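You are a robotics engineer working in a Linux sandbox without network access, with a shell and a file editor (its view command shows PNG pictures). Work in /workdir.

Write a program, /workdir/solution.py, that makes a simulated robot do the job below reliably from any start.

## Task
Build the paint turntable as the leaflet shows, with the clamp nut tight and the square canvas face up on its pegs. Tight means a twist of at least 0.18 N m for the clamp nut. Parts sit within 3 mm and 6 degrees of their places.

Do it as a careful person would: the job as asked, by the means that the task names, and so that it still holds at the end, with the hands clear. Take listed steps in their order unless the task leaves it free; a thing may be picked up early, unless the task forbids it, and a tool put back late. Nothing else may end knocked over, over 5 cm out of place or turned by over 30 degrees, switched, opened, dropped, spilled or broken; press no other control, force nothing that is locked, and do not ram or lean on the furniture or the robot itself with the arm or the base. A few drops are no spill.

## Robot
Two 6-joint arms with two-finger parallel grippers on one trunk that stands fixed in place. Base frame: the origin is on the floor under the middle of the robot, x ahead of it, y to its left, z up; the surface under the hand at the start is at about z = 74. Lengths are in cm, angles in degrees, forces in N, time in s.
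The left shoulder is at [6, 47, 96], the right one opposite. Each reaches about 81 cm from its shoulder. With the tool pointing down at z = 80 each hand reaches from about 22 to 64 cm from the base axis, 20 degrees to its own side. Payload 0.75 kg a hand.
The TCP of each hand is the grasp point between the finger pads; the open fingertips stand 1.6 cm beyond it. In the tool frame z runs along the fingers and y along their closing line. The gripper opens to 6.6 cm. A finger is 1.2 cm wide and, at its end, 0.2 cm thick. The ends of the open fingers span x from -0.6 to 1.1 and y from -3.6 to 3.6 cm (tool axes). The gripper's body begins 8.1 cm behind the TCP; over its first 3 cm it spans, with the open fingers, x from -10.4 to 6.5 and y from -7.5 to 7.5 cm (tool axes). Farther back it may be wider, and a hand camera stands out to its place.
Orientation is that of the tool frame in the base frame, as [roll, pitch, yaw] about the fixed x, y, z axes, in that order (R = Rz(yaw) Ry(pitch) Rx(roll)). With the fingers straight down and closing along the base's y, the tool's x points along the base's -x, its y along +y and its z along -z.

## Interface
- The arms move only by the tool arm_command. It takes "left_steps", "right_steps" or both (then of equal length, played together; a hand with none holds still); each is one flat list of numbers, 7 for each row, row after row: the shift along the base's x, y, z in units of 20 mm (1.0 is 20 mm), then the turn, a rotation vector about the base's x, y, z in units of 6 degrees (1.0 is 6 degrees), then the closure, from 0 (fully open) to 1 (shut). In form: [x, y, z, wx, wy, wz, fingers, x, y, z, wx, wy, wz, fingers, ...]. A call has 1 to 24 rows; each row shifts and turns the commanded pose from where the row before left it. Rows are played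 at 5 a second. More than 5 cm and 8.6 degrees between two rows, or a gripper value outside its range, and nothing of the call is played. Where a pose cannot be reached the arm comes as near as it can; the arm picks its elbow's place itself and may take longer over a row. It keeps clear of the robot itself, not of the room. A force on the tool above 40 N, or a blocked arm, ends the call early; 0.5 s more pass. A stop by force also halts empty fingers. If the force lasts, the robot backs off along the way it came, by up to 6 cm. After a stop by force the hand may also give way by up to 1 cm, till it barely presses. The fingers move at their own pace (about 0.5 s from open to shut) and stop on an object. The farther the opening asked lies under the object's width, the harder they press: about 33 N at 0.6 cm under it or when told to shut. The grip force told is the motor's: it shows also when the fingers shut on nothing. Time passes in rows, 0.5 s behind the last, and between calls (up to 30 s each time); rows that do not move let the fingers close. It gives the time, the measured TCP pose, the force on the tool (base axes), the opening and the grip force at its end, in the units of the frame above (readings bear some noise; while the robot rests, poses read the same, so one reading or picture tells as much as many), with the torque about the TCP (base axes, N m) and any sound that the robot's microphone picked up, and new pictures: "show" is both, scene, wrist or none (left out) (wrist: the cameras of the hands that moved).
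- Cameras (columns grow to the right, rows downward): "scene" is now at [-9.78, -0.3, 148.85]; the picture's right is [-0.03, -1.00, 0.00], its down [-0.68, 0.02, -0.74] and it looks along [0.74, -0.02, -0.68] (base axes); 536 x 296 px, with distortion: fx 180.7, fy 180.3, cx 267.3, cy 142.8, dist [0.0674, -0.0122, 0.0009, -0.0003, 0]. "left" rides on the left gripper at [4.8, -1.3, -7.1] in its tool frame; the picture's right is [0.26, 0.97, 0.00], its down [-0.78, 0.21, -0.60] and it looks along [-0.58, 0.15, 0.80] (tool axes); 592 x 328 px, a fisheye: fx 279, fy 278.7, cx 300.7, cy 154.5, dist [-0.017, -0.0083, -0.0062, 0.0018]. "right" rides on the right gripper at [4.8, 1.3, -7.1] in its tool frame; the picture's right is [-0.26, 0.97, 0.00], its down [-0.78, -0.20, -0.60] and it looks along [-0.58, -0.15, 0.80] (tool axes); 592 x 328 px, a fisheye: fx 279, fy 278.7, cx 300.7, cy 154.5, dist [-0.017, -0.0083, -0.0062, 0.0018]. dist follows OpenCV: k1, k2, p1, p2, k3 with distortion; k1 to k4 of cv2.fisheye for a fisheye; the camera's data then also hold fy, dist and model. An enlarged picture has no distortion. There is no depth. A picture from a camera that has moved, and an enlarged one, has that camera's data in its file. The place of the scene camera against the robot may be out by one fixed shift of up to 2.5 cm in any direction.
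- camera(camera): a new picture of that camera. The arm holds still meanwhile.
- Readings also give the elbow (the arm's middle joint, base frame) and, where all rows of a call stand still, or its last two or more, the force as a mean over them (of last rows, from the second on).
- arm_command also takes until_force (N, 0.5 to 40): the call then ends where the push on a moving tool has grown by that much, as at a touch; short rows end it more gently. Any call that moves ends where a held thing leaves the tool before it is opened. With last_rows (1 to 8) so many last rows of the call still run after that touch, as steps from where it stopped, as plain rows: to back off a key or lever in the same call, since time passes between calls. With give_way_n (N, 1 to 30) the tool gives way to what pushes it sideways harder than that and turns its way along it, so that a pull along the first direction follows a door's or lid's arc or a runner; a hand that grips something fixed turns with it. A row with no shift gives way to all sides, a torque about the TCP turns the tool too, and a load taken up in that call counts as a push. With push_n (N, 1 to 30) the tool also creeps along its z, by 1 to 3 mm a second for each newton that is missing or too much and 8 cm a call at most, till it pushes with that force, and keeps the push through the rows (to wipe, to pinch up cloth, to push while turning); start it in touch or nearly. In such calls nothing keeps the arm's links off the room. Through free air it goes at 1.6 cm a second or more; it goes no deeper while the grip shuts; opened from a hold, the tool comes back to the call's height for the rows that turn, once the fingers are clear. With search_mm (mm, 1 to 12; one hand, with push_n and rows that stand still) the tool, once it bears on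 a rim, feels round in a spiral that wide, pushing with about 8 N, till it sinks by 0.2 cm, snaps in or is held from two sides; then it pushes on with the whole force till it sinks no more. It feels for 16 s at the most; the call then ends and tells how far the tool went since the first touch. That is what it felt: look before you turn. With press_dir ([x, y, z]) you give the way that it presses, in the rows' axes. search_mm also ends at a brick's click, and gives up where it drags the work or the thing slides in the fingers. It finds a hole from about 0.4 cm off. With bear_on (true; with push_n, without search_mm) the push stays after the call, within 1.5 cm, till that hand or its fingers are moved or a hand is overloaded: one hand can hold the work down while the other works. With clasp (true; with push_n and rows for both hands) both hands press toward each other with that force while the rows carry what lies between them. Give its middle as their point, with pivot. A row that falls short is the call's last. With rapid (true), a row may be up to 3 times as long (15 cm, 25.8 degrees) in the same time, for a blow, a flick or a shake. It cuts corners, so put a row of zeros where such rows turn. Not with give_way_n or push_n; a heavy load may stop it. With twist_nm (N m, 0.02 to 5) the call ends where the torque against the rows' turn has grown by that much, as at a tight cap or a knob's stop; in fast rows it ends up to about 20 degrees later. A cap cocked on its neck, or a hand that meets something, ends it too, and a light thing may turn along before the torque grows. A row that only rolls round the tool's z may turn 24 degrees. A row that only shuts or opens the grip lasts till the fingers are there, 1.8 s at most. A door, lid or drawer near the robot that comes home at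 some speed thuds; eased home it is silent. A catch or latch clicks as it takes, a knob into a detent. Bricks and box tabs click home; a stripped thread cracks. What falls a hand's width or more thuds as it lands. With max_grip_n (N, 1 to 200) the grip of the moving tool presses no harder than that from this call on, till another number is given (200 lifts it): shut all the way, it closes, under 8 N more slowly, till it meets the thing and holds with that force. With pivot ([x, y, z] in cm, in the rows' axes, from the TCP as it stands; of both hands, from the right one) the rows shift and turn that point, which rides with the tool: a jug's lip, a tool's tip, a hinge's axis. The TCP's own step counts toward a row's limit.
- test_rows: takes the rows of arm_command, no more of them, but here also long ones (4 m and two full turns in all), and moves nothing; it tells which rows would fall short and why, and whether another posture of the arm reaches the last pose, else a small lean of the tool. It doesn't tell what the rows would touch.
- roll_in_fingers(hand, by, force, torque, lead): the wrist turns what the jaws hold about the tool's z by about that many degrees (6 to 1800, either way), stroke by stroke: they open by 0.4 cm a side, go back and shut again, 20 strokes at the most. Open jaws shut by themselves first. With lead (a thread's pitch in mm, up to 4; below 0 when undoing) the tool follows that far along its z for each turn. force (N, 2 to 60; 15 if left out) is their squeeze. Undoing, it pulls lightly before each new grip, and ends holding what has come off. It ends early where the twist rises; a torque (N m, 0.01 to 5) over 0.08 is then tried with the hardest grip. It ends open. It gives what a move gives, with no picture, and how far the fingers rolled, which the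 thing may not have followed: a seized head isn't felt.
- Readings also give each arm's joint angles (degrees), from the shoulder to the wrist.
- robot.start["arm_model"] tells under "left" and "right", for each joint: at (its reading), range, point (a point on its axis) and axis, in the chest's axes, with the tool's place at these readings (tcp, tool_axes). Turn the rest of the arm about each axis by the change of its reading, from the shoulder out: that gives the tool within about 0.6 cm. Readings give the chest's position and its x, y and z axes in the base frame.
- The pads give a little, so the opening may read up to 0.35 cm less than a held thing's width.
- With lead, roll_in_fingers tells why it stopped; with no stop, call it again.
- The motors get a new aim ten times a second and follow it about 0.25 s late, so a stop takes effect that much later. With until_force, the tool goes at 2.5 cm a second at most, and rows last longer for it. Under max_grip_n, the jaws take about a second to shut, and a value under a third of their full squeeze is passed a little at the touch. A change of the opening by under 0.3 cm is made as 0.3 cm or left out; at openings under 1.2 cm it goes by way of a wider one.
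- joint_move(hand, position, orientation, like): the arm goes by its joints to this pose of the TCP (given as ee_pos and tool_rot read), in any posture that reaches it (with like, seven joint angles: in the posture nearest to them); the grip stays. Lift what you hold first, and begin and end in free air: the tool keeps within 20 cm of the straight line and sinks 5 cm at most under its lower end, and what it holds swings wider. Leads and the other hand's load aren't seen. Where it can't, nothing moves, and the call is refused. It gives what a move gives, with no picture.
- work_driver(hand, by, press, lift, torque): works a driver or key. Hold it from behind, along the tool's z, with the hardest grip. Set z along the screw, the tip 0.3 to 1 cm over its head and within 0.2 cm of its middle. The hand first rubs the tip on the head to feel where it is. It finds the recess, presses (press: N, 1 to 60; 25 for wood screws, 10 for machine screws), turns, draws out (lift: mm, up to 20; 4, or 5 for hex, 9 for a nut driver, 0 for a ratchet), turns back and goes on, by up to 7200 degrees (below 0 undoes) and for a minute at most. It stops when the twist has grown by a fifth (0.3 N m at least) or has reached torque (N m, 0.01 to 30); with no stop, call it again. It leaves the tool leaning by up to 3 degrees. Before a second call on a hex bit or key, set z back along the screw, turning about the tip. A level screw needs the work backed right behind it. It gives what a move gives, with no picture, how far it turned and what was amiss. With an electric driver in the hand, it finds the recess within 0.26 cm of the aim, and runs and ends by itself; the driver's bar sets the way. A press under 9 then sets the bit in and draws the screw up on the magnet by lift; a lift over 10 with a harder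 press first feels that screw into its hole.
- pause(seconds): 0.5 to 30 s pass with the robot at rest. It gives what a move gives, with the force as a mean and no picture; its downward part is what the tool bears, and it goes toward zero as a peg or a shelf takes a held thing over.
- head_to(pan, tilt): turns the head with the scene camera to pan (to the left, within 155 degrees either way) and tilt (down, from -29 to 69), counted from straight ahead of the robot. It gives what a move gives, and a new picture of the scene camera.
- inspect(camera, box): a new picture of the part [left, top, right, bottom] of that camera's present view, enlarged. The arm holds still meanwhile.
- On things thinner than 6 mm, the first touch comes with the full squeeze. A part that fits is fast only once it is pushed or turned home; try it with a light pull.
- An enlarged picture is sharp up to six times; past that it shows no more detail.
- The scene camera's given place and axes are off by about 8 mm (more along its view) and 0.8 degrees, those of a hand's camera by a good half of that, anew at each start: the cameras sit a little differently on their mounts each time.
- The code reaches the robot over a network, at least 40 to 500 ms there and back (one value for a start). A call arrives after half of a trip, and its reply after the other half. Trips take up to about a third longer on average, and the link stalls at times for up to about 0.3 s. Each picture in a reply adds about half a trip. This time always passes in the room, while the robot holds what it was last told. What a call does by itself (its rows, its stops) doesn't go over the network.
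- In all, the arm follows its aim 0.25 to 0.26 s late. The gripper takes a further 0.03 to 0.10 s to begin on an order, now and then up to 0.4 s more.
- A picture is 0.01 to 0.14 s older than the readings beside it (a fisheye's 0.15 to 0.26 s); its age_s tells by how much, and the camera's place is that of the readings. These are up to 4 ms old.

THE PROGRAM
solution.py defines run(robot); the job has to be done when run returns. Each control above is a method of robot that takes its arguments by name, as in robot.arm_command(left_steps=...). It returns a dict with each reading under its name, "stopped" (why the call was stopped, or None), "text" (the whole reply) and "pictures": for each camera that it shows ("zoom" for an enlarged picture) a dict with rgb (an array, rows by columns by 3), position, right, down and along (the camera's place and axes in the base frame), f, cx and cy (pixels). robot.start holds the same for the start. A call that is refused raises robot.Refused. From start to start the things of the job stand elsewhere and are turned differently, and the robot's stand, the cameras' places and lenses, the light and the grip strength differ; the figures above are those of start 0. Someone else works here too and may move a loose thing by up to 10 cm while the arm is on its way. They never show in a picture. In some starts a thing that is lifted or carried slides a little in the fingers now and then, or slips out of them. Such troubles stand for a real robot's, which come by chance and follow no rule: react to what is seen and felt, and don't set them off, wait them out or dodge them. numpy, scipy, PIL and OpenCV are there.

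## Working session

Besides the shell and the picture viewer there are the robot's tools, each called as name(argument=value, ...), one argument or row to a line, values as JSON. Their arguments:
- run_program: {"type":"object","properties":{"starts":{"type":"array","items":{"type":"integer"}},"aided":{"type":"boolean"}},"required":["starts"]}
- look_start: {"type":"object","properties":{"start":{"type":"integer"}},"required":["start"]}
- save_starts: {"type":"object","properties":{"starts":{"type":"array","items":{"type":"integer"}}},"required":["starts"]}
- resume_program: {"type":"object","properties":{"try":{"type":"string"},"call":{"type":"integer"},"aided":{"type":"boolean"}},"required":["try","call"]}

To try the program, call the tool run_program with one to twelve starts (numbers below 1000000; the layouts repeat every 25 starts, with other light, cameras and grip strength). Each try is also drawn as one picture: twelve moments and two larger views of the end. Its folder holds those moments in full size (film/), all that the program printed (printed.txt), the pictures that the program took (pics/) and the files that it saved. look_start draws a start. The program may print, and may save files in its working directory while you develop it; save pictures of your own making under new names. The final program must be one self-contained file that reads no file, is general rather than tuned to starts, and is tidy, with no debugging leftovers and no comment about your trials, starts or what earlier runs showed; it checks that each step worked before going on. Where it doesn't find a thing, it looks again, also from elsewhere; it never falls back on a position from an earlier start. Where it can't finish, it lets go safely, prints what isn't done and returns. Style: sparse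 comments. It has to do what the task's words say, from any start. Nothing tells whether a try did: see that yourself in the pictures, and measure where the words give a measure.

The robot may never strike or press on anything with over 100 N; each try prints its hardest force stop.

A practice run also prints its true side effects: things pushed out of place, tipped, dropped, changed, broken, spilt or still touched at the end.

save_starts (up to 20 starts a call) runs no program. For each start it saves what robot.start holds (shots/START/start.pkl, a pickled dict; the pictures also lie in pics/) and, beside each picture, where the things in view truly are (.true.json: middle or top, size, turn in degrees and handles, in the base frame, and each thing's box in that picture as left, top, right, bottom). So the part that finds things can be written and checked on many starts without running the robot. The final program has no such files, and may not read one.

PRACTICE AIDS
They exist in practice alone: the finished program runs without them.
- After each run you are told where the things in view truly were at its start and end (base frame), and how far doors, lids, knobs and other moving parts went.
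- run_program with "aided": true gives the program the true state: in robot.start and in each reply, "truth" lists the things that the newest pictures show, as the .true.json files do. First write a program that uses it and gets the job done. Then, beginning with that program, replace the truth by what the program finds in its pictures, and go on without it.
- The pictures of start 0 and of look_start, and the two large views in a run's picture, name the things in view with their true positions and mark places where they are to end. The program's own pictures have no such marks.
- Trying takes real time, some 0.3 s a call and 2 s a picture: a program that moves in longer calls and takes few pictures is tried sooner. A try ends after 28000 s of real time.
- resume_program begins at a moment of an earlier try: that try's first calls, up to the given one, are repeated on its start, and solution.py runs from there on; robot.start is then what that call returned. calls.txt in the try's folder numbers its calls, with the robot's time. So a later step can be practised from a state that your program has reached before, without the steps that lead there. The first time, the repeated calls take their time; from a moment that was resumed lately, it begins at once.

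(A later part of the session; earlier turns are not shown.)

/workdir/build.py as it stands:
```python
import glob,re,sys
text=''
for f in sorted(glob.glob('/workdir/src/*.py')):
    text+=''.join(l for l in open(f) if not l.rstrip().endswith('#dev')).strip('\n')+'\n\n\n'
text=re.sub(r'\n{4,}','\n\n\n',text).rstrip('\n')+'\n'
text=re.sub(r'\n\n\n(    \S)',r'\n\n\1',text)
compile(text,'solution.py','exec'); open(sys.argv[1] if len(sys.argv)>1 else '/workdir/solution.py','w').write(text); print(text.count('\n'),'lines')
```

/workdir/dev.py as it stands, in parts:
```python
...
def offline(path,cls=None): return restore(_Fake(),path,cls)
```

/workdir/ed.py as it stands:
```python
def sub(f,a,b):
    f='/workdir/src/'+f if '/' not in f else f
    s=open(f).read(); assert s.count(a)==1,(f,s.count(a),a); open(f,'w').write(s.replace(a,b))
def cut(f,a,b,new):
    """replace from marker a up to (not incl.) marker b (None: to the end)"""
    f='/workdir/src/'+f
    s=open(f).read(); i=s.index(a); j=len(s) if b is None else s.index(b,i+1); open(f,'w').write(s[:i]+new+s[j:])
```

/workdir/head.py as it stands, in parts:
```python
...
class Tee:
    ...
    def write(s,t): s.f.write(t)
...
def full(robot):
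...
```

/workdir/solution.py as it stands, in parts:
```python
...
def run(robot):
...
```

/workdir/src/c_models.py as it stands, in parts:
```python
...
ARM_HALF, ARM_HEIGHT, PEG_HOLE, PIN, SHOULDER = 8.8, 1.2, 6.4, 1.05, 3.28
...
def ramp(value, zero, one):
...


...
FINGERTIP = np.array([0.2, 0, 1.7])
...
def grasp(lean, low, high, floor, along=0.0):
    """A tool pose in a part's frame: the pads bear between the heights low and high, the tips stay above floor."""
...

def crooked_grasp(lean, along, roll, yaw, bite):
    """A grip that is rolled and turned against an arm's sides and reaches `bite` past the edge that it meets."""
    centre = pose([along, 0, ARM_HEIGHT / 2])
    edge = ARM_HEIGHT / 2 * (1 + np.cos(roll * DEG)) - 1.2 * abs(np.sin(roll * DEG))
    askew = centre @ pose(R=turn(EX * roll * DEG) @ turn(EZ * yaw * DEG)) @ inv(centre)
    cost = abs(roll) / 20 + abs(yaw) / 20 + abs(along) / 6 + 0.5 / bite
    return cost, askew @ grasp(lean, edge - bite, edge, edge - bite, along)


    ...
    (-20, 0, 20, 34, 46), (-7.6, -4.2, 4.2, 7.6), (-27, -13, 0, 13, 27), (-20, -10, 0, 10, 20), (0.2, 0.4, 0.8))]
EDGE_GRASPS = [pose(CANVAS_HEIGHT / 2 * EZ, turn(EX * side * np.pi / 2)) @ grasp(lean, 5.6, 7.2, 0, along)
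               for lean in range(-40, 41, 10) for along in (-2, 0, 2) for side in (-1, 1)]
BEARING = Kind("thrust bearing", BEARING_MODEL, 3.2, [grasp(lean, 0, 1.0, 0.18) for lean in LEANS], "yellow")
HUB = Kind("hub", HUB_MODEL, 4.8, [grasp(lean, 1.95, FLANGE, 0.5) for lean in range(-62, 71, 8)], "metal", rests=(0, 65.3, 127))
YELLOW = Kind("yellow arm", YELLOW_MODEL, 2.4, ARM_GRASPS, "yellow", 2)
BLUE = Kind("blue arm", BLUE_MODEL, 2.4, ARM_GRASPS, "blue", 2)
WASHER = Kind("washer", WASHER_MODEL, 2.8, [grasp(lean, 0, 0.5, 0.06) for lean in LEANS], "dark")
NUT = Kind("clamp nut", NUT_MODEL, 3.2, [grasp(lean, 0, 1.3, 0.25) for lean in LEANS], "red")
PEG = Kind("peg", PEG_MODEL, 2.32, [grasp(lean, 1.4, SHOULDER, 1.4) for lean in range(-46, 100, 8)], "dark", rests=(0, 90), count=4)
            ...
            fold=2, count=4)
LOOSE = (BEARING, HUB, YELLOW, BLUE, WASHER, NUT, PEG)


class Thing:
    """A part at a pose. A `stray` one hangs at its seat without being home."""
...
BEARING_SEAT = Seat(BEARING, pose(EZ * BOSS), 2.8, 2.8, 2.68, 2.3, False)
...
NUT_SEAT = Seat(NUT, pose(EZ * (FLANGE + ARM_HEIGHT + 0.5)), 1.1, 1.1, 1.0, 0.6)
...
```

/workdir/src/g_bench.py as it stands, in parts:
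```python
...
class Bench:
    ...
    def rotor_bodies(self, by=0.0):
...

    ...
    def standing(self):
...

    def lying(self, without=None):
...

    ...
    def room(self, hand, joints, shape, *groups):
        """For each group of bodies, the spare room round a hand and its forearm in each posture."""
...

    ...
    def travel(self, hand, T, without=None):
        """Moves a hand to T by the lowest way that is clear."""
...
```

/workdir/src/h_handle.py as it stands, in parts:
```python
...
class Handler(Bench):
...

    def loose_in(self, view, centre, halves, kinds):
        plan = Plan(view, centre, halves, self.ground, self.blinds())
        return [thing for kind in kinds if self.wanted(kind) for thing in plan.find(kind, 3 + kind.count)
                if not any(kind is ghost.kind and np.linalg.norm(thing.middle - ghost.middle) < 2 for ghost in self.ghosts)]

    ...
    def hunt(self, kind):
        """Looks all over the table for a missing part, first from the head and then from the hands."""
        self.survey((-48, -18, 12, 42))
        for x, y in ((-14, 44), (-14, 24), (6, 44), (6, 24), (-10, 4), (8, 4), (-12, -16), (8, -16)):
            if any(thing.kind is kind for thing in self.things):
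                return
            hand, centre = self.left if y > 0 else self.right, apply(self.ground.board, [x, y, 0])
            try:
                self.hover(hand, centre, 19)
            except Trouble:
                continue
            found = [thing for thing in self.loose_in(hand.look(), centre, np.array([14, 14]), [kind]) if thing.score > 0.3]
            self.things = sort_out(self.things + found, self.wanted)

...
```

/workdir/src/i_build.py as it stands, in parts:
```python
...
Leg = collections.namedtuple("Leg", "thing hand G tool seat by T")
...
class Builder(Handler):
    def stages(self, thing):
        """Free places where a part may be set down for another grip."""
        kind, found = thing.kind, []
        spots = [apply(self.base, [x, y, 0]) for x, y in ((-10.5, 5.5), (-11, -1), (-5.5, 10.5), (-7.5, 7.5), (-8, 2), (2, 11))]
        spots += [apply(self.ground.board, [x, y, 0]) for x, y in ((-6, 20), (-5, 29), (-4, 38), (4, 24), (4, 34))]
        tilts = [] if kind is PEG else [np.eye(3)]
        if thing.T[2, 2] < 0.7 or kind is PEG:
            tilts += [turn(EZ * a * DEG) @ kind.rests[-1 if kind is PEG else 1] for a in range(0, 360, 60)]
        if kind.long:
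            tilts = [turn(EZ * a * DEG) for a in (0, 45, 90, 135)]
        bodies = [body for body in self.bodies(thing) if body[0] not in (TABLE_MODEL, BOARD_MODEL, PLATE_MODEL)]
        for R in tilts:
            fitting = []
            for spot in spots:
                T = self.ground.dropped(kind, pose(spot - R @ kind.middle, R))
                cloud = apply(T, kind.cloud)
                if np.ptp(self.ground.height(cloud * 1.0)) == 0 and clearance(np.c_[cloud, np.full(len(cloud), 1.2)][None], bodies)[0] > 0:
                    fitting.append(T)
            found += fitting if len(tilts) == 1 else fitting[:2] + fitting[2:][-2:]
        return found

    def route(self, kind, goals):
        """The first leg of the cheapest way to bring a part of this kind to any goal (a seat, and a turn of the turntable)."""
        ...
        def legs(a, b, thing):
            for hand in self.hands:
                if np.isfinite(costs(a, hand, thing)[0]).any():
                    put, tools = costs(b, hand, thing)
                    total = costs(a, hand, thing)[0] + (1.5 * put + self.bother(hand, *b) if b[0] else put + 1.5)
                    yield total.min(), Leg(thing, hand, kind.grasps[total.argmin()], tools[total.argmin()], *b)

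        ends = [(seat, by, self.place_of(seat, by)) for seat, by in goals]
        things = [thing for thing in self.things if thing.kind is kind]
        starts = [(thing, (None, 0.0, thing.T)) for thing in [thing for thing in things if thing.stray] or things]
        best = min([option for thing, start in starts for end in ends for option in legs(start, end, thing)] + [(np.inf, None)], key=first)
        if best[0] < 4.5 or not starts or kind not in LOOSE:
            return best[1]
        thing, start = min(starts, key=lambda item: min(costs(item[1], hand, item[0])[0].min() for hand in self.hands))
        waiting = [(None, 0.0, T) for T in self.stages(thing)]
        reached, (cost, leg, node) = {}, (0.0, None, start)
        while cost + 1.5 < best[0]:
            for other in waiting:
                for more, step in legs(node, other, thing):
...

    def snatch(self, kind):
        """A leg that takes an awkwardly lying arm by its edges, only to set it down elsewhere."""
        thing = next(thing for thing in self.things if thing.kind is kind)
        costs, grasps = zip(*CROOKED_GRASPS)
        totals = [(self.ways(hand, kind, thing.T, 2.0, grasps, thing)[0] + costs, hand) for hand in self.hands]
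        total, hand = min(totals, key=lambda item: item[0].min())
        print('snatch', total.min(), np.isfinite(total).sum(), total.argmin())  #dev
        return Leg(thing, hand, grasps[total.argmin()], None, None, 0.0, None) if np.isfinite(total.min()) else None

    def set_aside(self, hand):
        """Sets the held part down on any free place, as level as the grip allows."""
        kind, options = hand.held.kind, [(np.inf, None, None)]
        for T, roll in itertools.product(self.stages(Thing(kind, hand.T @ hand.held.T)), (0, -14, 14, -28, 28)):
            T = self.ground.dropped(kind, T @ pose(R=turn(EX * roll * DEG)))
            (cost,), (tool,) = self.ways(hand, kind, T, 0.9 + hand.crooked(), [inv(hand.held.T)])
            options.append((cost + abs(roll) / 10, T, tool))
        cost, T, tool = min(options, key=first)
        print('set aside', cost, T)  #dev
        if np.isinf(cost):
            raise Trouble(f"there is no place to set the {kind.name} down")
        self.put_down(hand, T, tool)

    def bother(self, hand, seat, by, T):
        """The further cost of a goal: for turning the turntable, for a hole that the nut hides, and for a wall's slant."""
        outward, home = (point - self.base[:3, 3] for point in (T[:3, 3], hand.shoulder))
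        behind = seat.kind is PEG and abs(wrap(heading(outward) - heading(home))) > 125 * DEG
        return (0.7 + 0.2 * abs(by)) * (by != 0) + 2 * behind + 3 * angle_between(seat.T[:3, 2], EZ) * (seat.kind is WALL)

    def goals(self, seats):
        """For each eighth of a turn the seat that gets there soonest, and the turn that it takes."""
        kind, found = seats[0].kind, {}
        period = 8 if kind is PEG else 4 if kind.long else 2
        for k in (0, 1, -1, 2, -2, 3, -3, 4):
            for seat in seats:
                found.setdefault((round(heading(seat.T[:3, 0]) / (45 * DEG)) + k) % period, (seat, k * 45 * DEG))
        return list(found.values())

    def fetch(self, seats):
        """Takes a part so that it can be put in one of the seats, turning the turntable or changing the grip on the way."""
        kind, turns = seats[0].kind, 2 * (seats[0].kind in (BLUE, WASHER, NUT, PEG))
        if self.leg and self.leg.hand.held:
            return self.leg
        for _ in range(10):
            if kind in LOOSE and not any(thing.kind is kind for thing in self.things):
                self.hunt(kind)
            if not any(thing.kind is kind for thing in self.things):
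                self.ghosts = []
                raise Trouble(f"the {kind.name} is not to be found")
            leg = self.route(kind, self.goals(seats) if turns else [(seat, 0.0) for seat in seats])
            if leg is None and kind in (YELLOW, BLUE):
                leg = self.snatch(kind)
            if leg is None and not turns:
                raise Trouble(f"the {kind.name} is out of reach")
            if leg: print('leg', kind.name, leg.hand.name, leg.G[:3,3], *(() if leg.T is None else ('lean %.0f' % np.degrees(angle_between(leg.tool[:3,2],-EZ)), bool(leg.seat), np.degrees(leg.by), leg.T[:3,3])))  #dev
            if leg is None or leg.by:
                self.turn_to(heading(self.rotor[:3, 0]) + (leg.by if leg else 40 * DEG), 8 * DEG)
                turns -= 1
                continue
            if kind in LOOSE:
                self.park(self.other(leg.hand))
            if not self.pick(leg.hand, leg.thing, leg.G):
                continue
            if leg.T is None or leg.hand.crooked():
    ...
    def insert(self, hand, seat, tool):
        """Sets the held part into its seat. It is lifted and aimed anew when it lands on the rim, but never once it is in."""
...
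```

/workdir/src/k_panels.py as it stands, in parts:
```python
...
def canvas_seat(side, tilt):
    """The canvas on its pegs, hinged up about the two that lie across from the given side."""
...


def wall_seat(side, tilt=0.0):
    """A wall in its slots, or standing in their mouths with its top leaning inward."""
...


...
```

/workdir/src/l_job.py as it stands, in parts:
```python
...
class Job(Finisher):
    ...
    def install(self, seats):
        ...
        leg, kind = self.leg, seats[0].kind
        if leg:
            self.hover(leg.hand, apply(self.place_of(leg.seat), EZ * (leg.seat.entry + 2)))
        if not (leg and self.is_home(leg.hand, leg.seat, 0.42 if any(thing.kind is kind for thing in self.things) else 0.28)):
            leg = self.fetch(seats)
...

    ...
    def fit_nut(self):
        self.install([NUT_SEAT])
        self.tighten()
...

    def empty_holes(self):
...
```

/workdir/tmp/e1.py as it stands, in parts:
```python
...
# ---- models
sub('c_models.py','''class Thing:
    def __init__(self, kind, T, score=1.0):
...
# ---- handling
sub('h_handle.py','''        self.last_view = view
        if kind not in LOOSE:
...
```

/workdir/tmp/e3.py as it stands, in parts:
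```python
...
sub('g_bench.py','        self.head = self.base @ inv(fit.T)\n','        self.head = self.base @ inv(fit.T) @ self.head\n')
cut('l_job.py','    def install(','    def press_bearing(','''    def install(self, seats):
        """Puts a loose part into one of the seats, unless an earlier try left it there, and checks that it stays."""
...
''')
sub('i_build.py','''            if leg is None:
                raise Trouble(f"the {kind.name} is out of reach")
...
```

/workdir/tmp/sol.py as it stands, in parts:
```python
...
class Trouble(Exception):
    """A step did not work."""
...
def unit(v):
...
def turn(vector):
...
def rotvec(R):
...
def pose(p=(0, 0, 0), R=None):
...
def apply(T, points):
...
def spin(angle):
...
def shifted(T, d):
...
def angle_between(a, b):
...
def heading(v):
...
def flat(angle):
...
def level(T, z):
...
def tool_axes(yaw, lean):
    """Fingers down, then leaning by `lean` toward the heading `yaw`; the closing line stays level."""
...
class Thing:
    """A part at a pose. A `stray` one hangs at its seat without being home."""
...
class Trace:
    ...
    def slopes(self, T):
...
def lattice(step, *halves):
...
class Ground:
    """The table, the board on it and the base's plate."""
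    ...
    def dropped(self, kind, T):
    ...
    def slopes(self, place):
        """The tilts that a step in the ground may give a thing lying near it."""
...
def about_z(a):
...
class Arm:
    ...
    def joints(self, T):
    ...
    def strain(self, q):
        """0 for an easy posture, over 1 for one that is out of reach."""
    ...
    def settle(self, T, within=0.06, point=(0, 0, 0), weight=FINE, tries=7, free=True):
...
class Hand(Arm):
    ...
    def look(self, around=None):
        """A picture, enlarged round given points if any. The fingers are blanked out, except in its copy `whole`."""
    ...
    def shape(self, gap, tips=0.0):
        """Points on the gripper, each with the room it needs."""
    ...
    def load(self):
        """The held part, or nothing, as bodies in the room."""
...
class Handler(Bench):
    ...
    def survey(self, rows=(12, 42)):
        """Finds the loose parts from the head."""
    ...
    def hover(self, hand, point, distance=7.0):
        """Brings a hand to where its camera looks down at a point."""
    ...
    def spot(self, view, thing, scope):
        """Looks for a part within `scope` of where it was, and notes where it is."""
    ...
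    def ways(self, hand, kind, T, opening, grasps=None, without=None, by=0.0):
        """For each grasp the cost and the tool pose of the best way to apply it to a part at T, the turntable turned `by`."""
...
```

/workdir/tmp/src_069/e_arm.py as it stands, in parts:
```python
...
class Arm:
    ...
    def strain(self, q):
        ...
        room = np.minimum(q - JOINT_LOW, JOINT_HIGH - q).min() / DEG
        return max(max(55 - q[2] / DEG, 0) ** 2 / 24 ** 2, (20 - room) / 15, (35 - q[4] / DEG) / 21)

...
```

```bash
cd /workdir && cat > tmp/rt.py <<'EOF'
import sys,io,contextlib; sys.path.insert(0,'/workdir')
from dev import *
import resource
b=offline('runs/067_start0/state_cal.pkl',Job); b.blunders=[]; b.leg=None
for h in b.hands: h.zero*=0
b0=b.base; l0=b.leaflet; th=[t for t in b.things if t.kind not in LOOSE]; T0=[t.T for t in th]
K={'thrust bearing':BEARING,'turntable hub':HUB,'thick washer':WASHER,'clamp nut':NUT,'canvas peg':PEG}
def layout(n):
    things={}
    for f in sorted(glob.glob(f'shots/{n}/pics/*.true.json')):
        for t in json.load(open(f))['things']: things[t['name'],tuple(t['centre'])]=t
    things=list(things.values()); base=[t for t in things if t['name']=='turntable base'][0]['centre']
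    M=pose([base[0]-b0[0,3],base[1]-b0[1,3],0]); b.ground=Ground(M@b0); b.anchor=b.base; b.leaflet=M@l0; b.things=[Thing(t.kind,M@T) for t,T in zip(th,T0)]
    b.on_rotor=[]; b.on_base=[]; b.rotor=pose(EZ*HUB_SEAT)@spin(0.3); arms=[YELLOW,BLUE]
    for t in things:
        kind=arms.pop(0) if t['name']=='turntable arm' else K.get(t['name'])
        if kind is None: continue
        c=np.array(t['centre']); R=turn(EZ*t['yaw']*DEG)
        if t['tilt']>60: R=R@turn(EX*t['tilt']*DEG)
        elif t['tilt']>2:
            S=b.ground.slopes(c)[-1]; ax=rotvec(S)
            if kind.long: ax=R[:,0]*np.sign(R[:,0]@ax+1e-9)
            if np.linalg.norm(ax)>0: R=turn(unit(ax)*t['tilt']*DEG)@R
        b.things.append(Thing(kind,pose(c-R@kind.middle,R)))
    return base
def carry(seats):
    kind=seats[0].kind; out=''; turns=2*(kind in (BLUE,WASHER,NUT,PEG)); t=time.time()
    for _ in range(6):
        with contextlib.redirect_stdout(io.StringIO()):
            leg=b.route(kind,b.goals(seats) if turns else [(s,0.0) for s in seats])
            if leg is None and kind in (YELLOW,BLUE): leg=b.snatch(kind)
        if leg is None:
            out+='NONE'+str([x.middle for x in b.things if x.kind is kind]); b.things.remove([x for x in b.things if x.kind is kind][0]); return seats[0],out
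        if leg.by: b.rotor=b.rotor@spin(leg.by); turns-=1; out+='t'; continue
        b.things.remove(leg.thing); out+=leg.hand.name[0].upper()
        if leg.T is None:
            out+='x'; h=leg.hand; h.held=Thing(kind,inv(leg.G)); h.gap=2.6; got=[]
            b.put_down=lambda hand,T,tool: got.append(T)
            with contextlib.redirect_stdout(io.StringIO()):
                try: b.set_aside(h)
                except Trouble: out+='NOPLACE'; h.held=None; return seats[0],out
            out+='(%.0f)'%(angle_between(got[0][:3,2],EZ)/DEG); h.held=None
            b.things.append(Thing(kind,b.ground.dropped(kind,level(got[0],75))))
        elif leg.seat is None: b.things.append(Thing(kind,leg.T))
        else: return leg.seat,out+(':%.0fs'%(time.time()-t) if time.time()-t>8 else '')
    return seats[0],out+'LOOP'
if __name__=='__main__':
  for n in map(int,sys.argv[1:]):
    base=layout(n); res=[]
    for seats in ([BEARING_SEAT],[HUB_PLACE],YELLOW_SEATS,[BLUE_SEAT],[WASHER_SEAT],[NUT_SEAT],None,None,None,None,[canvas_seat(s,9*DEG) for s in range(4)]):
        seats=seats or b.empty_holes(); kind=seats[0].kind
        if not any(t.kind is kind for t in b.things): res.append('?'); continue
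        if kind is CANVAS: b.rotor=pose(EZ*HUB_SEAT)@spin(np.pi/4)
        seat,out=carry(seats); res.append(kind.name[-4:]+'='+out)
        if kind is BEARING: b.on_base.append(Thing(kind,seat.T))
        else: b.on_rotor.append(Thing(kind,pose() if kind is HUB else YELLOW_SEATS[0].T if kind is YELLOW else CANVAS_SEAT.T if kind is CANVAS else seat.T))
    for side in (3,2,0,1):
        seat,out=carry([wall_seat(side,t*DEG) for t in (0,10,15,20,25,30)]); res.append('w%d=%s%.0f'%(side,out,angle_between(seat.T[:3,2],EZ)/DEG)); b.on_base.append(Thing(WALL,wall_seat(side).T))
    print(n,base[:2],' '.join(res),resource.getrusage(0).ru_maxrss//1000,flush=True)
EOF
(python tmp/rt.py 2 5 6 13 15 17 0 1 3 4 > tmp/rt1.txt 2>&1 &); python tmp/rt.py 7 8 9 10 11 12 14 16 18 19 > tmp/rt2.txt 2>&1; sleep 45; cat tmp/rt1.txt tmp/rt2.txt
```

```text
2 [55.8, -4.0] ring=LR hub=LR  arm=L  arm=Lx(0)LL sher=LR  nut=LR peg=R peg=L peg=tL peg=tL nvas=R w3=R30 w2=R0 w0=R30 w1=R0 118
5 [55.8, -9.0] ring=LR hub=LR  arm=LR  arm=Lx(0)L sher=LR  nut=LR peg=R peg=L peg=tL peg=tL nvas=R w3=R30 w2=R0 w0=R20 w1=R0 119
7 [45.8, -4.0] ring=L hub=L  arm=L  arm=L sher=L  nut=L peg=R peg=L peg=tL peg=tL nvas=R w3=R20 w2=R0 w0=R20 w1=R0 118
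Traceback (most recent call last):
  File "/workdir/tmp/rt.py", line 49, in <module>
    base=layout(n); res=[]
  File "/workdir/tmp/rt.py", line 12, in layout
    things=list(things.values()); base=[t for t in things if t['name']=='turntable base'][0]['centre']
                                       ~~~~~~~~~~~~~~~~~~~~~~~~~~~~~~~~~~~~~~~~~~~~~~~~~~^^^
IndexError: list index out of range
```

```bash
cd /workdir && cat tmp/rt1.txt; python - <<'EOF'
s=open('/workdir/tmp/rt.py').read()
s=s.replace("base=[t for t in things if t['name']=='turntable base'][0]['centre']","base=next(k for k,v in {(45.8,-4):(0,6,7,11,16,18),(50.8,-4):(4,8,9,12,13,14,19),(45.8,-9):(1,15,17),(55.8,-4):(2,),(55.8,-9):(5,),(40.8,-4):(3,),(45.8,-14):(10,)}.items() if n in v)")
open('/workdir/tmp/rt.py','w').write(s)
EOF
timeout 560 python tmp/rt.py 8 9 10 11 12 14 16 18 19 > tmp/rt2.txt 2>&1; cat tmp/rt1.txt tmp/rt2.txt
```

```text
2 [55.8, -4.0] ring=LR hub=LR  arm=L  arm=Lx(0)LL sher=LR  nut=LR peg=R peg=L peg=tL peg=tL nvas=R w3=R30 w2=R0 w0=R30 w1=R0 118
5 [55.8, -9.0] ring=LR hub=LR  arm=LR  arm=Lx(0)L sher=LR  nut=LR peg=R peg=L peg=tL peg=tL nvas=R w3=R30 w2=R0 w0=R20 w1=R0 119
6 [45.8, -4.0] ring=L hub=L  arm=Lx(14)L  arm=L sher=L  nut=L peg=L peg=L peg=tL peg=tL nvas=R w3=R20 w2=R0 w0=R20 w1=R0 119
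2 [55.8, -4.0] ring=LR hub=LR  arm=L  arm=Lx(0)LL sher=LR  nut=LR peg=R peg=L peg=tL peg=tL nvas=R w3=R30 w2=R0 w0=R30 w1=R0 118
5 [55.8, -9.0] ring=LR hub=LR  arm=LR  arm=Lx(0)L sher=LR  nut=LR peg=R peg=L peg=tL peg=tL nvas=R w3=R30 w2=R0 w0=R20 w1=R0 119
6 [45.8, -4.0] ring=L hub=L  arm=Lx(14)L  arm=L sher=L  nut=L peg=L peg=L peg=tL peg=tL nvas=R w3=R20 w2=R0 w0=R20 w1=R0 119
13 [50.8, -4.0] ring=L hub=L  arm=NONE[array([68.1, 26.6, 75.4])]  arm=L sher=L  nut=L peg=L peg=L peg=tL peg=tL nvas=R w3=R30 w2=R0 w0=R25 w1=R0 120
15 [45.8, -9.0] ring=LR hub=L  arm=Lx(14)R  arm=L sher=L  nut=R peg=L peg=tL peg=tL peg=tL nvas=R w3=R15 w2=R0 w0=R10 w1=R0 120
17 [45.8, -9.0] ring=LR hub=L  arm=L  arm=NONE[array([63.9,  9. , 75.1])] sher=LR  nut=L peg=L peg=tL:8s peg=tL peg=tL nvas=R w3=R15 w2=R0 w0=R10 w1=R0 120
0 [45.8, -4.0] ring=L hub=L  arm=L  arm=L sher=L  nut=L peg=L peg=L peg=tL peg=tL nvas=R w3=R20 w2=R0 w0=R20 w1=R0 120
1 [45.8, -9.0] ring=LR hub=L  arm=L  arm=L sher=LR  nut=LR peg=L peg=tL:10s peg=R peg=tL nvas=R w3=R15 w2=R0 w0=R10 w1=R0 120
3 [40.8, -4.0] ring=L hub=L  arm=L  arm=L sher=L  nut=L peg=L peg=L peg=L peg=tL nvas=R w3=R10 w2=R0 w0=R15 w1=R0 120
4 [50.8, -4.0] ring=L hub=L  arm=L  arm=L sher=L  nut=L peg=L peg=L peg=tL peg=tL nvas=R w3=R30 w2=R0 w0=R25 w1=R0 121
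8 (50.8, -4) ring=LR hub=L  arm=L  arm=L sher=L  nut=L peg=L peg=L peg=tL peg=tL nvas=R w3=R30 w2=R0 w0=R25 w1=R0 118
9 (50.8, -4) ring=L hub=L  arm=LL  arm=L sher=LR  nut=L peg=L peg=L peg=tL peg=tL nvas=R w3=R30 w2=R0 w0=R25 w1=R0 119
10 (45.8, -14) ring=NONE[array([63.4,  8. , 75.1])] hub=R  arm=Lx(14)L  arm=LR sher=LR  nut=LR peg=R peg=L peg=tL peg=tL nvas=R w3=R10 w2=R0 w0=R0 w1=R0 139
11 (45.8, -4) ring=L hub=L  arm=L  arm=L sher=L  nut=L peg=L peg=L peg=tL peg=tL nvas=R w3=R20 w2=R0 w0=R20 w1=R0 139
12 (50.8, -4) ring=LR hub=L  arm=L  arm=LL sher=L  nut=L peg=L peg=L peg=tL peg=tL nvas=R w3=R30 w2=R0 w0=R25 w1=R0 139
14 (50.8, -4) ring=LR hub=L  arm=L  arm=L sher=L  nut=L peg=L peg=L peg=tL peg=tL nvas=R w3=R30 w2=R0 w0=R25 w1=R0 139
16 (45.8, -4) ring=L hub=L  arm=L  arm=L sher=L  nut=L peg=L peg=L peg=tL peg=tL nvas=R w3=R20 w2=R0 w0=R20 w1=R0 139
18 (45.8, -4) ring=L hub=L  arm=L  arm=L sher=NONE[array([62.9, 18.5, 75.1])]  nut=L peg=L peg=L peg=tL peg=tL nvas=R w3=R20 w2=R0 w0=R20 w1=R0 139
19 (50.8, -4) ring=LR hub=LR  arm=L  arm=L sher=L  nut=L peg=L peg=L peg=tL peg=tL nvas=R w3=R30 w2=R0 w0=R25 w1=R0 139
```

```bash
cd /workdir
cat > tmp/rt3.py <<'EOF'
import sys; sys.path.insert(0,'/workdir/tmp')
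from rt import *
for n,kind in ((13,YELLOW),(17,BLUE),(10,BEARING),(18,WASHER)):
    layout(n); th=[t for t in b.things if t.kind is kind][0]
    print(n,kind.name,th.middle,'z',th.T[:3,2],'x',th.T[:3,0],'board',apply(inv(b.base),th.middle),'dist',[np.linalg.norm((th.middle-h.shoulder)[:2]).round(1) for h in b.hands])
    print('   near',[(t.kind.name,t.middle) for t in b.things if t is not th and np.linalg.norm(t.middle-th.middle)<14])
    keep_=b.things; 
    for label,things in (('all',keep_),('alone',[th])):
        b.things=things
        for h in b.hands:
            c=b.ways(h,kind,th.T,1.2,None,th)[0]
            print('   ',label,h.name,c.min(), b.ways(h,kind,th.T,2.0,[G for _,G in CROOKED_GRASPS],th)[0].min() if kind.long else '')
    st=[(h.strain(h.joints(th.T@S@G)),h.name,i) for h in b.hands for S in kind.turns for i,G in enumerate(kind.grasps)]
    print('   strain',sorted(st)[:3])
EOF
python tmp/rt3.py
```

```text
13 yellow arm [68.1 26.6 75.4] z [ 0.4  -0.04  0.91] x [-0.1  -0.99 -0.  ] board [17.47 30.5   0.5 ] dist [np.float64(65.4), np.float64(96.3)]
   near []
    all left inf inf
    all right inf inf
    alone left inf inf
    alone right inf inf
   strain [(np.float64(3.3264788960282017), 'left', 0), (np.float64(3.3264788960282017), 'left', 0), (np.float64(3.3264788960282017), 'left', 1)]
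17 blue arm [63.9  9.  75.1] z [ 0.48 -0.02  0.87] x [-0.03 -1.   -0.  ] board [18.2 17.9  0.2] dist [np.float64(69.3), np.float64(80.6)]
   near [('washer', array([58.9, 15.5, 75.1]))]
    all left inf inf
    all right inf inf
    alone left inf inf
    alone right inf inf
   strain [(np.float64(3.3264788960282017), 'left', 0), (np.float64(3.3264788960282017), 'left', 0), (np.float64(3.3264788960282017), 'left', 1)]
10 thrust bearing [63.4  8.  75.1] z [ 0.44 -0.    0.9 ] x [ 0.88 -0.19 -0.43] board [17.72 21.9   0.2 ] dist [np.float64(69.4), np.float64(79.5)]
   near [('blue arm', array([54. , 11. , 75.5]))]
    all left inf 
    all right inf 
    alone left inf 
    alone right inf 
   strain [(np.float64(1.6253463241006396), 'left', 10), (np.float64(1.7209716399519093), 'left', 10), (np.float64(3.3264788960282017), 'left', 0)]
18 washer [62.9 18.5 75.1] z [ 0.66 -0.    0.75] x [ 0.27 -0.93 -0.24] board [17.23 22.4   0.2 ] dist [np.float64(63.6), np.float64(86.8)]
   near [('blue arm', array([56.8, 26. , 75.5])), ('peg', array([61.2, 31.3, 77. ])), ('clamp nut', array([50.1, 14.1, 75.5]))]
    all left inf 
    all right inf 
    alone left inf 
    alone right inf 
   strain [(np.float64(1.3335417470319335), 'left', 10), (np.float64(1.5548803956704502), 'left', 10), (np.float64(1.6339287748055151), 'left', 10)]
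```

```bash
cd /workdir && cat > tmp/e5.py <<'EOF'
import sys; sys.path.insert(0,'/workdir')
from ed import *
cut('c_models.py','\n\ndef crooked_grasp(','EDGE_GRASPS =','')
sub('c_models.py','''LOOSE = (BEARING, HUB, YELLOW, BLUE, WASHER, NUT, PEG)
''','''LOOSE = (BEARING, HUB, YELLOW, BLUE, WASHER, NUT, PEG)
SLANTING_GRASPS = {kind: [grasp(lean, 0, height, floor) for lean in range(56, 90, 6) for floor in (-0.2, 0.1)]
                   for kind, height in ((BEARING, 1.0), (WASHER, 0.5), (NUT, 1.3))}
''')
cut('i_build.py','    def snatch(','    def set_aside(','''    def snatch(self, kind):
        """A leg that takes a ring which slopes away from the hand, only to set it down elsewhere."""
        thing, grasps = next(thing for thing in self.things if thing.kind is kind), SLANTING_GRASPS[kind]
        totals = [(self.ways(hand, kind, thing.T, 1.2, grasps, thing)[0] + 0.15 * np.arange(len(grasps)), hand) for hand in self.hands]
        total, hand = min(totals, key=lambda item: item[0].min())
        print('snatch', total)  #dev
        return Leg(thing, hand, grasps[total.argmin()], None, None, 0.0, None) if np.isfinite(total.min()) else None

    def rakings(self, hand, thing):
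        """Ways for shut fingers to draw one end of a lying arm toward the shoulder: cost, and tool poses."""
        end = min((apply(thing.T, [x, 0, ARM_HEIGHT / 2]) for x in (-6.8, 6.8)), key=lambda end: np.linalg.norm(end - hand.shoulder))
        way = flat(heading(thing.T[:3, 0]) + np.pi / 2)
        way *= np.sign(way @ (hand.shoulder - end))
        tips = end + np.outer(np.linspace(-2.7, 2.7, 10), way)
        tips[:, 2] = [self.ground.height(tip + lattice(0.9, 0.9, 0.9, 0)).max() + 0.3 for tip in tips]
        for lean, swivel, roll in itertools.product(range(0, 46, 5), (-30, -15, 0, 15, 30), (-90, 0, 90)):
            R = tool_axes(heading(end - hand.shoulder) + swivel * DEG, lean * DEG) @ about_z(roll * DEG)
            tools = [pose(tip - R @ FINGERTIP, R) for tip in [tips[0] + 4 * EZ, *tips, tips[-1] + 4 * EZ]]
            joints = [hand.joints(T) for T in tools]
            strain = max(hand.strain(q) for q in joints)
            if strain < 1:
                spare, free = self.room(hand, joints, hand.shape(0.0), self.standing() + self.rotor_bodies(), self.lying(thing))
                behind, = self.room(hand, joints[:2], hand.shape(0.0), [(thing.kind.solid, thing.T)])
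                if min(spare.min(), behind.min()) > 0.1:
                    yield 2 * strain - 4 * R[:, 2] @ way + 3 * ramp(free.min(), 1.0, -0.5) + ramp(behind.min(), 0.8, 0.1), tools

    def rake(self, kind):
        """Swings an arm that no grip can reach into a better place."""
        thing = next(thing for thing in self.things if thing.kind is kind)
        hand = min(self.hands, key=lambda hand: np.linalg.norm(thing.middle - hand.shoulder))
        self.hover(hand, thing.middle, 9)
        before = thing.middle
        if not self.spot(hand.look(), thing, 13):
            self.ghosts.append(thing)
            raise Trouble(f"the {kind.name} is not where it was")
        if np.linalg.norm(thing.middle - before) > 2:
            return
        cost, tools = min([*self.rakings(hand, thing), (np.inf, None)], key=first)
        print('rake', cost, tools and tools[1])  #dev
        if tools is None:
            raise Trouble(f"the {kind.name} is out of reach")
        hand.closure = 1.0
        self.travel(hand, tools[0])
        hand.settle(tools[1], 0.15, weight=(1, 1, 1.5, 1, 1, 1), tries=4)
        hand.go(*tools[2:-1], step=1.0, free=False)
        hand.go(shifted(tools[-3], 0.3 * EZ), tools[-1], step=1.5)
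        self.survey()

''')
sub('i_build.py','''            if leg is None and kind in (YELLOW, BLUE):
                leg = self.snatch(kind)
''','''            if leg is None and kind in (YELLOW, BLUE):
                self.rake(kind)
                continue
            if leg is None and kind in SLANTING_GRASPS:
                leg = self.snatch(kind)
''')
sub('i_build.py','(0, -14, 14, -28, 28)):','(0, -10, 10, -20, 20, -32, 32)):')
s=open('tmp/rt.py').read()
s=s.replace("            if leg is None and kind in (YELLOW,BLUE): leg=b.snatch(kind)\n","""            if leg is None and kind in SLANTING_GRASPS: leg=b.snatch(kind)
        if leg is None and kind in (YELLOW,BLUE):
            th=[x for x in b.things if x.kind is kind][0]; o=list(b.rakings(b.left,th))
            if o:
                c,tools=min(o,key=first); out+='rake(%.1f,%.0f)'%(c,angle_between(tools[1][:3,2],-EZ)/DEG)
                d=(tools[-2][:3,3]-tools[1][:3,3])*[1,1,0]; d=unit(d)*4; e=apply(tools[1],FINGERTIP); ax=flat(heading(th.T[:3,0])); ax*=np.sign(ax@(e-th.middle))
                piv=th.middle-3.8*ax; a=heading(ax*10.6+d); th.T=b.ground.dropped(kind,pose(piv+3.8*flat(a),turn(EZ*a))); continue
""")
open('tmp/rt.py','w').write(s)
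EOF
python tmp/e5.py; sed -n '/^LEANS/,/^BEARING/p' src/c_models.py; (timeout 500 python tmp/rt.py 13 17 2 5 > tmp/rt1.txt 2>&1 &) ; timeout 500 python tmp/rt.py 10 18 6 15; sleep 20; cat tmp/rt1.txt
```

```text
LEANS = range(-30, 51, 8)
ARM_GRASPS = [grasp(lean, 0, ARM_HEIGHT, 0.18, along) for lean in LEANS for along in (-4.5, -2.9, 2.9, 4.5)]
EDGE_GRASPS = [pose(CANVAS_HEIGHT / 2 * EZ, turn(EX * side * np.pi / 2)) @ grasp(lean, 5.6, 7.2, 0, along)
               for lean in range(-40, 41, 10) for along in (-2, 0, 2) for side in (-1, 1)]
BEARING = Kind("thrust bearing", BEARING_MODEL, 3.2, [grasp(lean, 0, 1.0, 0.18) for lean in LEANS], "yellow")
10 (45.8, -14) ring=NONE[array([63.4,  8. , 75.1])] hub=R  arm=NONE[array([62.3, 22. , 75.5])]  arm=LR sher=LR  nut=LR peg=R peg=L peg=tL:8s peg=tL nvas=R w3=R10 w2=R0 w0=R0 w1=R0 119
13 (50.8, -4) ring=L hub=L  arm=NONE[array([68.1, 26.6, 75.4])]  arm=L sher=L  nut=L peg=L peg=L peg=tL peg=tL nvas=R w3=R30 w2=R0 w0=R25 w1=R0 120
17 (45.8, -9) ring=LR hub=L  arm=L  arm=NONE[array([63.9,  9. , 75.1])] sher=LR  nut=L peg=L peg=tL:9s peg=tL:9s peg=tL nvas=R w3=R15 w2=R0 w0=R10 w1=R0 120Traceback (most recent call last):
  File "/workdir/tmp/rt.py", line 60, in <module>
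    seat,out=carry(seats); res.append(kind.name[-4:]+'='+out)
             ~~~~~^^^^^^^
  File "/workdir/tmp/rt.py", line 46, in carry
    try: b.set_aside(h)
         ~~~~~~~~~~~^^^
  File "/workdir/src/i_build.py", line 123, in set_aside
    for T, roll in itertools.product(self.stages(Thing(kind, hand.T @ hand.held.T)), (0, -10, 10, -20, 20, -32, 32)):
                                     ~~~~~~~~~~~^^^^^^^^^^^^^^^^^^^^^^^^^^^^^^^^^^^
  File "/workdir/src/i_build.py", line 19, in stages
    tilts += [turn(EZ * a * DEG) @ kind.rests[-1 if kind is PEG else 1] for a in range(0, 360, 60)]
                                   ~~~~~~~~~~^^^^^^^^^^^^^^^^^^^^^^^^^^
IndexError: list index out of range
```

```bash
cd /workdir && python - <<'EOF'
from ed import *
sub('i_build.py','if thing.T[2, 2] < 0.7 or kind is PEG:','if kind is PEG or kind is HUB and thing.T[2, 2] < 0.7:')
EOF
cat > tmp/rt3.py <<'EOF'
import sys; sys.path.insert(0,'/workdir/tmp')
from rt import *
self=b; hand=b.left
for n,kind in ((13,YELLOW),(17,BLUE)):
    layout(n); thing=[t for t in b.things if t.kind is kind][0]
    end = min((apply(thing.T, [x, 0, ARM_HEIGHT / 2]) for x in (-6.8, 6.8)), key=lambda end: np.linalg.norm(end - hand.shoulder))
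    way = flat(heading(thing.T[:3, 0]) + np.pi / 2)
    way *= np.sign(way @ (hand.shoulder - end))
    tips = end + np.outer(np.linspace(-2.7, 2.7, 10), way)
    tips[:, 2] = [self.ground.height(tip + lattice(0.9, 0.9, 0.9, 0)).max() + 0.3 for tip in tips]
    print(tips[[0,-1]],tips[:,2])
    for lean, swivel, roll in itertools.product(range(20, 51, 10), (0,), (0, 90)):
        R = tool_axes(heading(end - hand.shoulder) + swivel * DEG, lean * DEG) @ about_z(roll * DEG)
        tools = [pose(tip - R @ FINGERTIP, R) for tip in [tips[0] + 4 * EZ, *tips, tips[-1] + 4 * EZ]]
        joints = [hand.joints(T) for T in tools]
        spare, free = self.room(hand, joints, hand.shape(0.0), self.standing() + self.rotor_bodies(), self.lying(thing))
        behind, = self.room(hand, joints[:2], hand.shape(0.0), [(thing.kind.solid, thing.T)])
        print(lean,roll,max(hand.strain(q) for q in joints).round(2),joints[1]/DEG,spare.min().round(2),behind,free.min().round(2))
layout(10); th=[t for t in b.things if t.kind is BEARING][0]
for G in SLANTING_GRASPS[BEARING]:
    st=sorted([(hand.strain(hand.joints(th.T@S@G)),i) for i,S in enumerate(BEARING.turns)]); T=th.T@BEARING.turns[st[0][1]]@G; q=hand.joints(T)
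    print(st[0][0].round(2),q/DEG,'lean %.0f'%(angle_between(T[:3,2],-EZ)/DEG),b.room(hand,[q],hand.shape(4.4),b.standing(),b.lying(th),[(BEARING.solid,th.T)]))
EOF
python tmp/rt3.py
```

```text
[[71.5  33.08 74.3 ]
 [66.13 33.64 75.2 ]] [74.3 74.3 74.3 74.3 74.3 74.3 75.2 75.2 75.2 75.2]
20 0 1.5 [-11.97  70.53  30.29  -0.11  59.18   0.32] 0.05 [ 2.81 -0.09] 1.28
20 90 1.44 [-12.16  69.6   32.32  -0.04  58.08  90.1 ] 0.08 [ 3.02 -0.13] 1.41
30 0 0.82 [-11.95  60.34  54.25  -0.26  35.41   0.47] -0.13 [ 2.76 -0.21] 0.27
30 90 0.8 [-12.15  60.03  55.11  -0.08  34.86  90.15] -0.1 [ 3.   -0.36] 0.58
40 0 1.33 [-11.93  56.22  67.56  -0.73  16.22   0.94] -0.33 [ 2.71 -0.6 ] -0.38
40 90 1.35 [-12.15  56.1   68.13  -0.24  15.78  90.31] -0.29 [ 2.89 -0.8 ] -0.01
50 0 2.12 [ -11.92   55.11   76.39 -170.3     1.52  170.52] -0.88 [ 2.66 -0.74] -0.57
50 90 2.1 [ -12.14   55.12   76.75 -177.5     1.88  -92.43] -0.65 [ 2.4  -0.42] -0.53
[[66.84 15.7  74.3 ]
 [61.44 15.89 75.2 ]] [74.3 74.3 74.3 74.3 74.3 74.3 75.2 75.2 75.2 75.2]
20 0 3.33 [-27.1   79.94  11.23  -0.41  68.83   1.2 ] 0.05 [ 2.82 -0.25] 0.34
20 90 3.33 [-27.29  80.01  11.23  -0.34  68.77  91.  ] 0.08 [ 3.07 -0.14] 0.39
30 0 1.09 [-27.04  64.37  45.97  -0.93  39.68   1.74] -0.13 [ 3.09 -0.09] 0.29
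30 90 1.06 [-27.23  63.94  47.04  -0.78  39.02  91.47] -0.1 [ 3.28 -0.14] 0.31
40 0 1.16 [-26.97  59.11  61.43  -2.41  19.48   3.23] -0.25 [ 3.05 -0.39] 0.12
40 90 1.18 [-27.18  58.94  62.08  -2.06  19.    92.75] -0.25 [ 3.03 -0.59] 0.16
50 0 2.02 [-26.91  57.47  71.12 -35.49   1.74  36.32] -0.88 [ 2.77 -0.77] -0.45
50 90 2.06 [-27.12  57.45  71.54 -39.6    1.32 130.3 ] -0.65 [ 2.59 -0.61] -0.94
1.16 [-32.83  65.41  44.75  -7.29  36.32  -7.81] lean 34 [array([-0.11]), array([0.5]), array([0.61])]
1.16 [-32.76  65.45  44.12  -7.25  36.92  -7.82] lean 34 [array([0.16]), array([0.77]), array([0.6])]
0.94 [-33.38  62.06  54.32  -6.18  24.15  -8.84] lean 40 [array([-0.14]), array([-0.26]), array([0.6])]
0.93 [-33.3   62.01  53.86  -6.17  24.67  -8.81] lean 40 [array([0.13]), array([0.01]), array([0.6])]
0.92 [-28.8   61.74  60.88 -61.99  20.5   54.2 ] lean 50 [array([-0.94]), array([-1.1]), array([0.6])]
0.91 [-28.73  61.61  60.54 -60.94  20.77  53.11] lean 50 [array([-0.67]), array([-0.83]), array([0.6])]
0.87 [-29.09  61.09  66.17 -93.19  17.06  85.06] lean 56 [array([-1.05]), array([-0.92]), array([0.61])]
0.86 [-29.02  60.94  65.87 -91.66  17.09  83.5 ] lean 56 [array([-0.96]), array([-0.95]), array([0.6])]
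0.89 [ -29.46   61.36   70.01 -124.84   19.31  116.17] lean 61 [array([-2.06]), array([-1.14]), array([0.62])]
0.88 [ -29.4    61.19   69.71 -123.62   19.09  114.93] lean 61 [array([-1.79]), array([-0.98]), array([0.6])]
0.96 [ -29.92   62.42   72.42 -144.74   25.11  135.35] lean 67 [array([-3.01]), array([-0.96]), array([0.61])]
0.95 [ -29.85   62.2    72.25 -144.12   24.83  134.72] lean 67 [array([-2.75]), array([-0.78]), array([0.6])]
```

```bash
cd /workdir && cat > tmp/e6.py <<'EOF'
import sys; sys.path.insert(0,'/workdir')
from ed import *
sub('e_arm.py','(20 - room) / 15','(20 - room) / 18')
sub('c_models.py','''{kind: [grasp(lean, 0, height, floor) for lean in range(56, 90, 6) for floor in (-0.2, 0.1)]''','''{kind: [grasp(lean, 0, height, 0.05) for lean in range(54, 90, 3)]''')
cut('i_build.py','    def snatch(','    def rakings(','''    def snatch(self, thing):
        """A leg that takes a part by any grasp, only to set it down elsewhere."""
        grasps = thing.kind.grasps + SLANTING_GRASPS.get(thing.kind, [])
        slant = 0.15 * np.maximum(np.arange(len(grasps)) - len(thing.kind.grasps), 0)
        totals = [(self.ways(hand, thing.kind, thing.T, 1.2, grasps, thing)[0] + slant, hand) for hand in self.hands]
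        total, hand = min(totals, key=lambda item: item[0].min())
        print('snatch', thing.kind.name, total)  #dev
        return Leg(thing, hand, grasps[total.argmin()], None, None, 0.0, None) if np.isfinite(total.min()) else None

    def detour(self, thing):
        """A leg that sets aside a part which has no way to its seat, or else a neighbour that hinders the hand."""
        leg, things = self.snatch(thing), self.things
        neighbours = [other for other in things if other is not thing and other.kind in LOOSE]
        for other in sorted(neighbours, key=lambda other: np.linalg.norm(other.middle - thing.middle))[:3]:
            if leg is None:
                self.things = [kept for kept in things if kept is not other]
                hinders, self.things = self.snatch(thing), things
                leg = hinders and self.snatch(other)
        return leg

''')
sub('i_build.py','for x in (-6.8, 6.8))','for x in (-7.4, 7.4))')
sub('i_build.py','np.linspace(-2.7, 2.7, 10)','np.linspace(-3.3, 2.1, 10)')
sub('i_build.py','.max() + 0.3 for tip in tips]','.max() + 0.48 for tip in tips]')
sub('i_build.py','range(0, 46, 5), (-30, -15, 0, 15, 30)','range(0, 40, 3), (-30, -15, 0, 15, 30)')
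sub('i_build.py','if min(spare.min(), behind.min()) > 0.1:','if min(spare.min(), behind.min()) > 0:')
sub('i_build.py','''    def rake(self, kind):
        """Swings an arm that no grip can reach into a better place."""
        thing = next(thing for thing in self.things if thing.kind is kind)
        hand = min(self.hands, key=lambda hand: np.linalg.norm(thing.middle - hand.shoulder))
''','''    def rake(self, thing):
        """Swings an arm that no grip can reach into a better place."""
        kind, hand = thing.kind, min(self.hands, key=lambda hand: np.linalg.norm(thing.middle - hand.shoulder))
''')
cut('i_build.py','            if kind in LOOSE and not any(thing.kind is kind for thing in self.things):','            if leg is None and not turns','''            if kind in LOOSE and not self.found(kind):
                self.hunt(kind)
            if not self.found(kind):
                self.ghosts = []
                raise Trouble(f"the {kind.name} is not to be found")
            leg = self.route(kind, self.goals(seats) if turns else [(seat, 0.0) for seat in seats])
            if leg is None and kind in LOOSE:
                leg = self.detour(self.found(kind)[0])
            if leg is None and kind in (YELLOW, BLUE):
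                self.rake(self.found(kind)[0])
                continue
''')
sub('i_build.py','''        things = [thing for thing in self.things if thing.kind is kind]
        starts = [(thing, (None, 0.0, thing.T)) for thing in [thing for thing in things if thing.stray] or things]
''','''        starts = [(thing, (None, 0.0, thing.T)) for thing in self.found(kind)]
''')
sub('h_handle.py','''    def loose_in(''','''    def found(self, kind):
        """The known parts of a kind that are still to be built in; a stray one comes before all others."""
        things = [thing for thing in self.things if thing.kind is kind]
        return [thing for thing in things if thing.stray] or things

    def loose_in(''')
sub('h_handle.py','if any(thing.kind is kind for thing in self.things):','if self.found(kind):')
sub('l_job.py','0.42 if any(thing.kind is kind for thing in self.things) else 0.28','0.42 if self.found(kind) else 0.28')
s=open('tmp/rt.py').read()
s=s.replace("if leg is None and kind in SLANTING_GRASPS: leg=b.snatch(kind)","if leg is None and kind in LOOSE: leg=b.detour(b.found(kind)[0])")
s=s.replace("h.held=Thing(kind,inv(leg.G))","h.held=Thing(leg.thing.kind,inv(leg.G))").replace("b.things.append(Thing(kind,b.ground.dropped(kind,level(got[0],75))))","b.things.append(Thing(leg.thing.kind,b.ground.dropped(leg.thing.kind,level(got[0],75))))").replace("h.gap=2.6","h.gap=leg.thing.kind.width-0.2").replace("out+='x'","out+='x'+leg.thing.kind.name[:3]")
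s=s.replace("for seats in ([BEARING_SEAT]","for seats in ([BEARING_SEAT]").replace("    for side in (3,2,0,1):","    for side in ():").replace("[NUT_SEAT],None,None,None,None,[canvas_seat(s,9*DEG) for s in range(4)])","[NUT_SEAT])")
open('tmp/rt4.py','w').write(s)
EOF
python tmp/e6.py; (timeout 500 python tmp/rt4.py 13 17 2 5 > tmp/rt1.txt 2>&1 &) ; timeout 500 python tmp/rt4.py 10 18 6 15; sleep 10; cat tmp/rt1.txt
```

```text
10 (45.8, -14) ring=Lxthr(0)R hub=R  arm=rake(3.3,15)L  arm=L sher=LR  nut=LR 118
18 (45.8, -4) ring=L hub=L  arm=L  arm=L sher=Lxwas(10)L  nut=L 120
6 (45.8, -4) ring=L hub=L  arm=rake(2.0,15)L  arm=L sher=L  nut=L 120
15 (45.8, -9) ring=L hub=R  arm=rake(3.9,15)LR  arm=L sher=L  nut=R 120
13 (50.8, -4) ring=L hub=L  arm=rake(4.4,27)L  arm=L sher=L  nut=L 120
17 (45.8, -9) ring=LR hub=L  arm=L  arm=rake(4.4,33)L sher=LR  nut=L 120
2 (55.8, -4) ring=LR hub=LR  arm=L  arm=rake(3.6,27)L sher=LR  nut=LR 120
```

```bash
cd /workdir && cat > solution.py <<'EOF'
import sys; sys.path.insert(0,'/workdir')
from head import *
def run(robot): full(robot)
EOF
python -c "import solution" && cp -r src tmp/src_070 && (nohup sh -c 'for i in $(seq 1 90); do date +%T; free -m | sed -n 2p; ps -eo rss,pcpu,args --sort=-rss | head -4 | cut -c1-120; sleep 60; done' > tmp/mem.txt 2>&1 &) ; echo started
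```

```text
started
```

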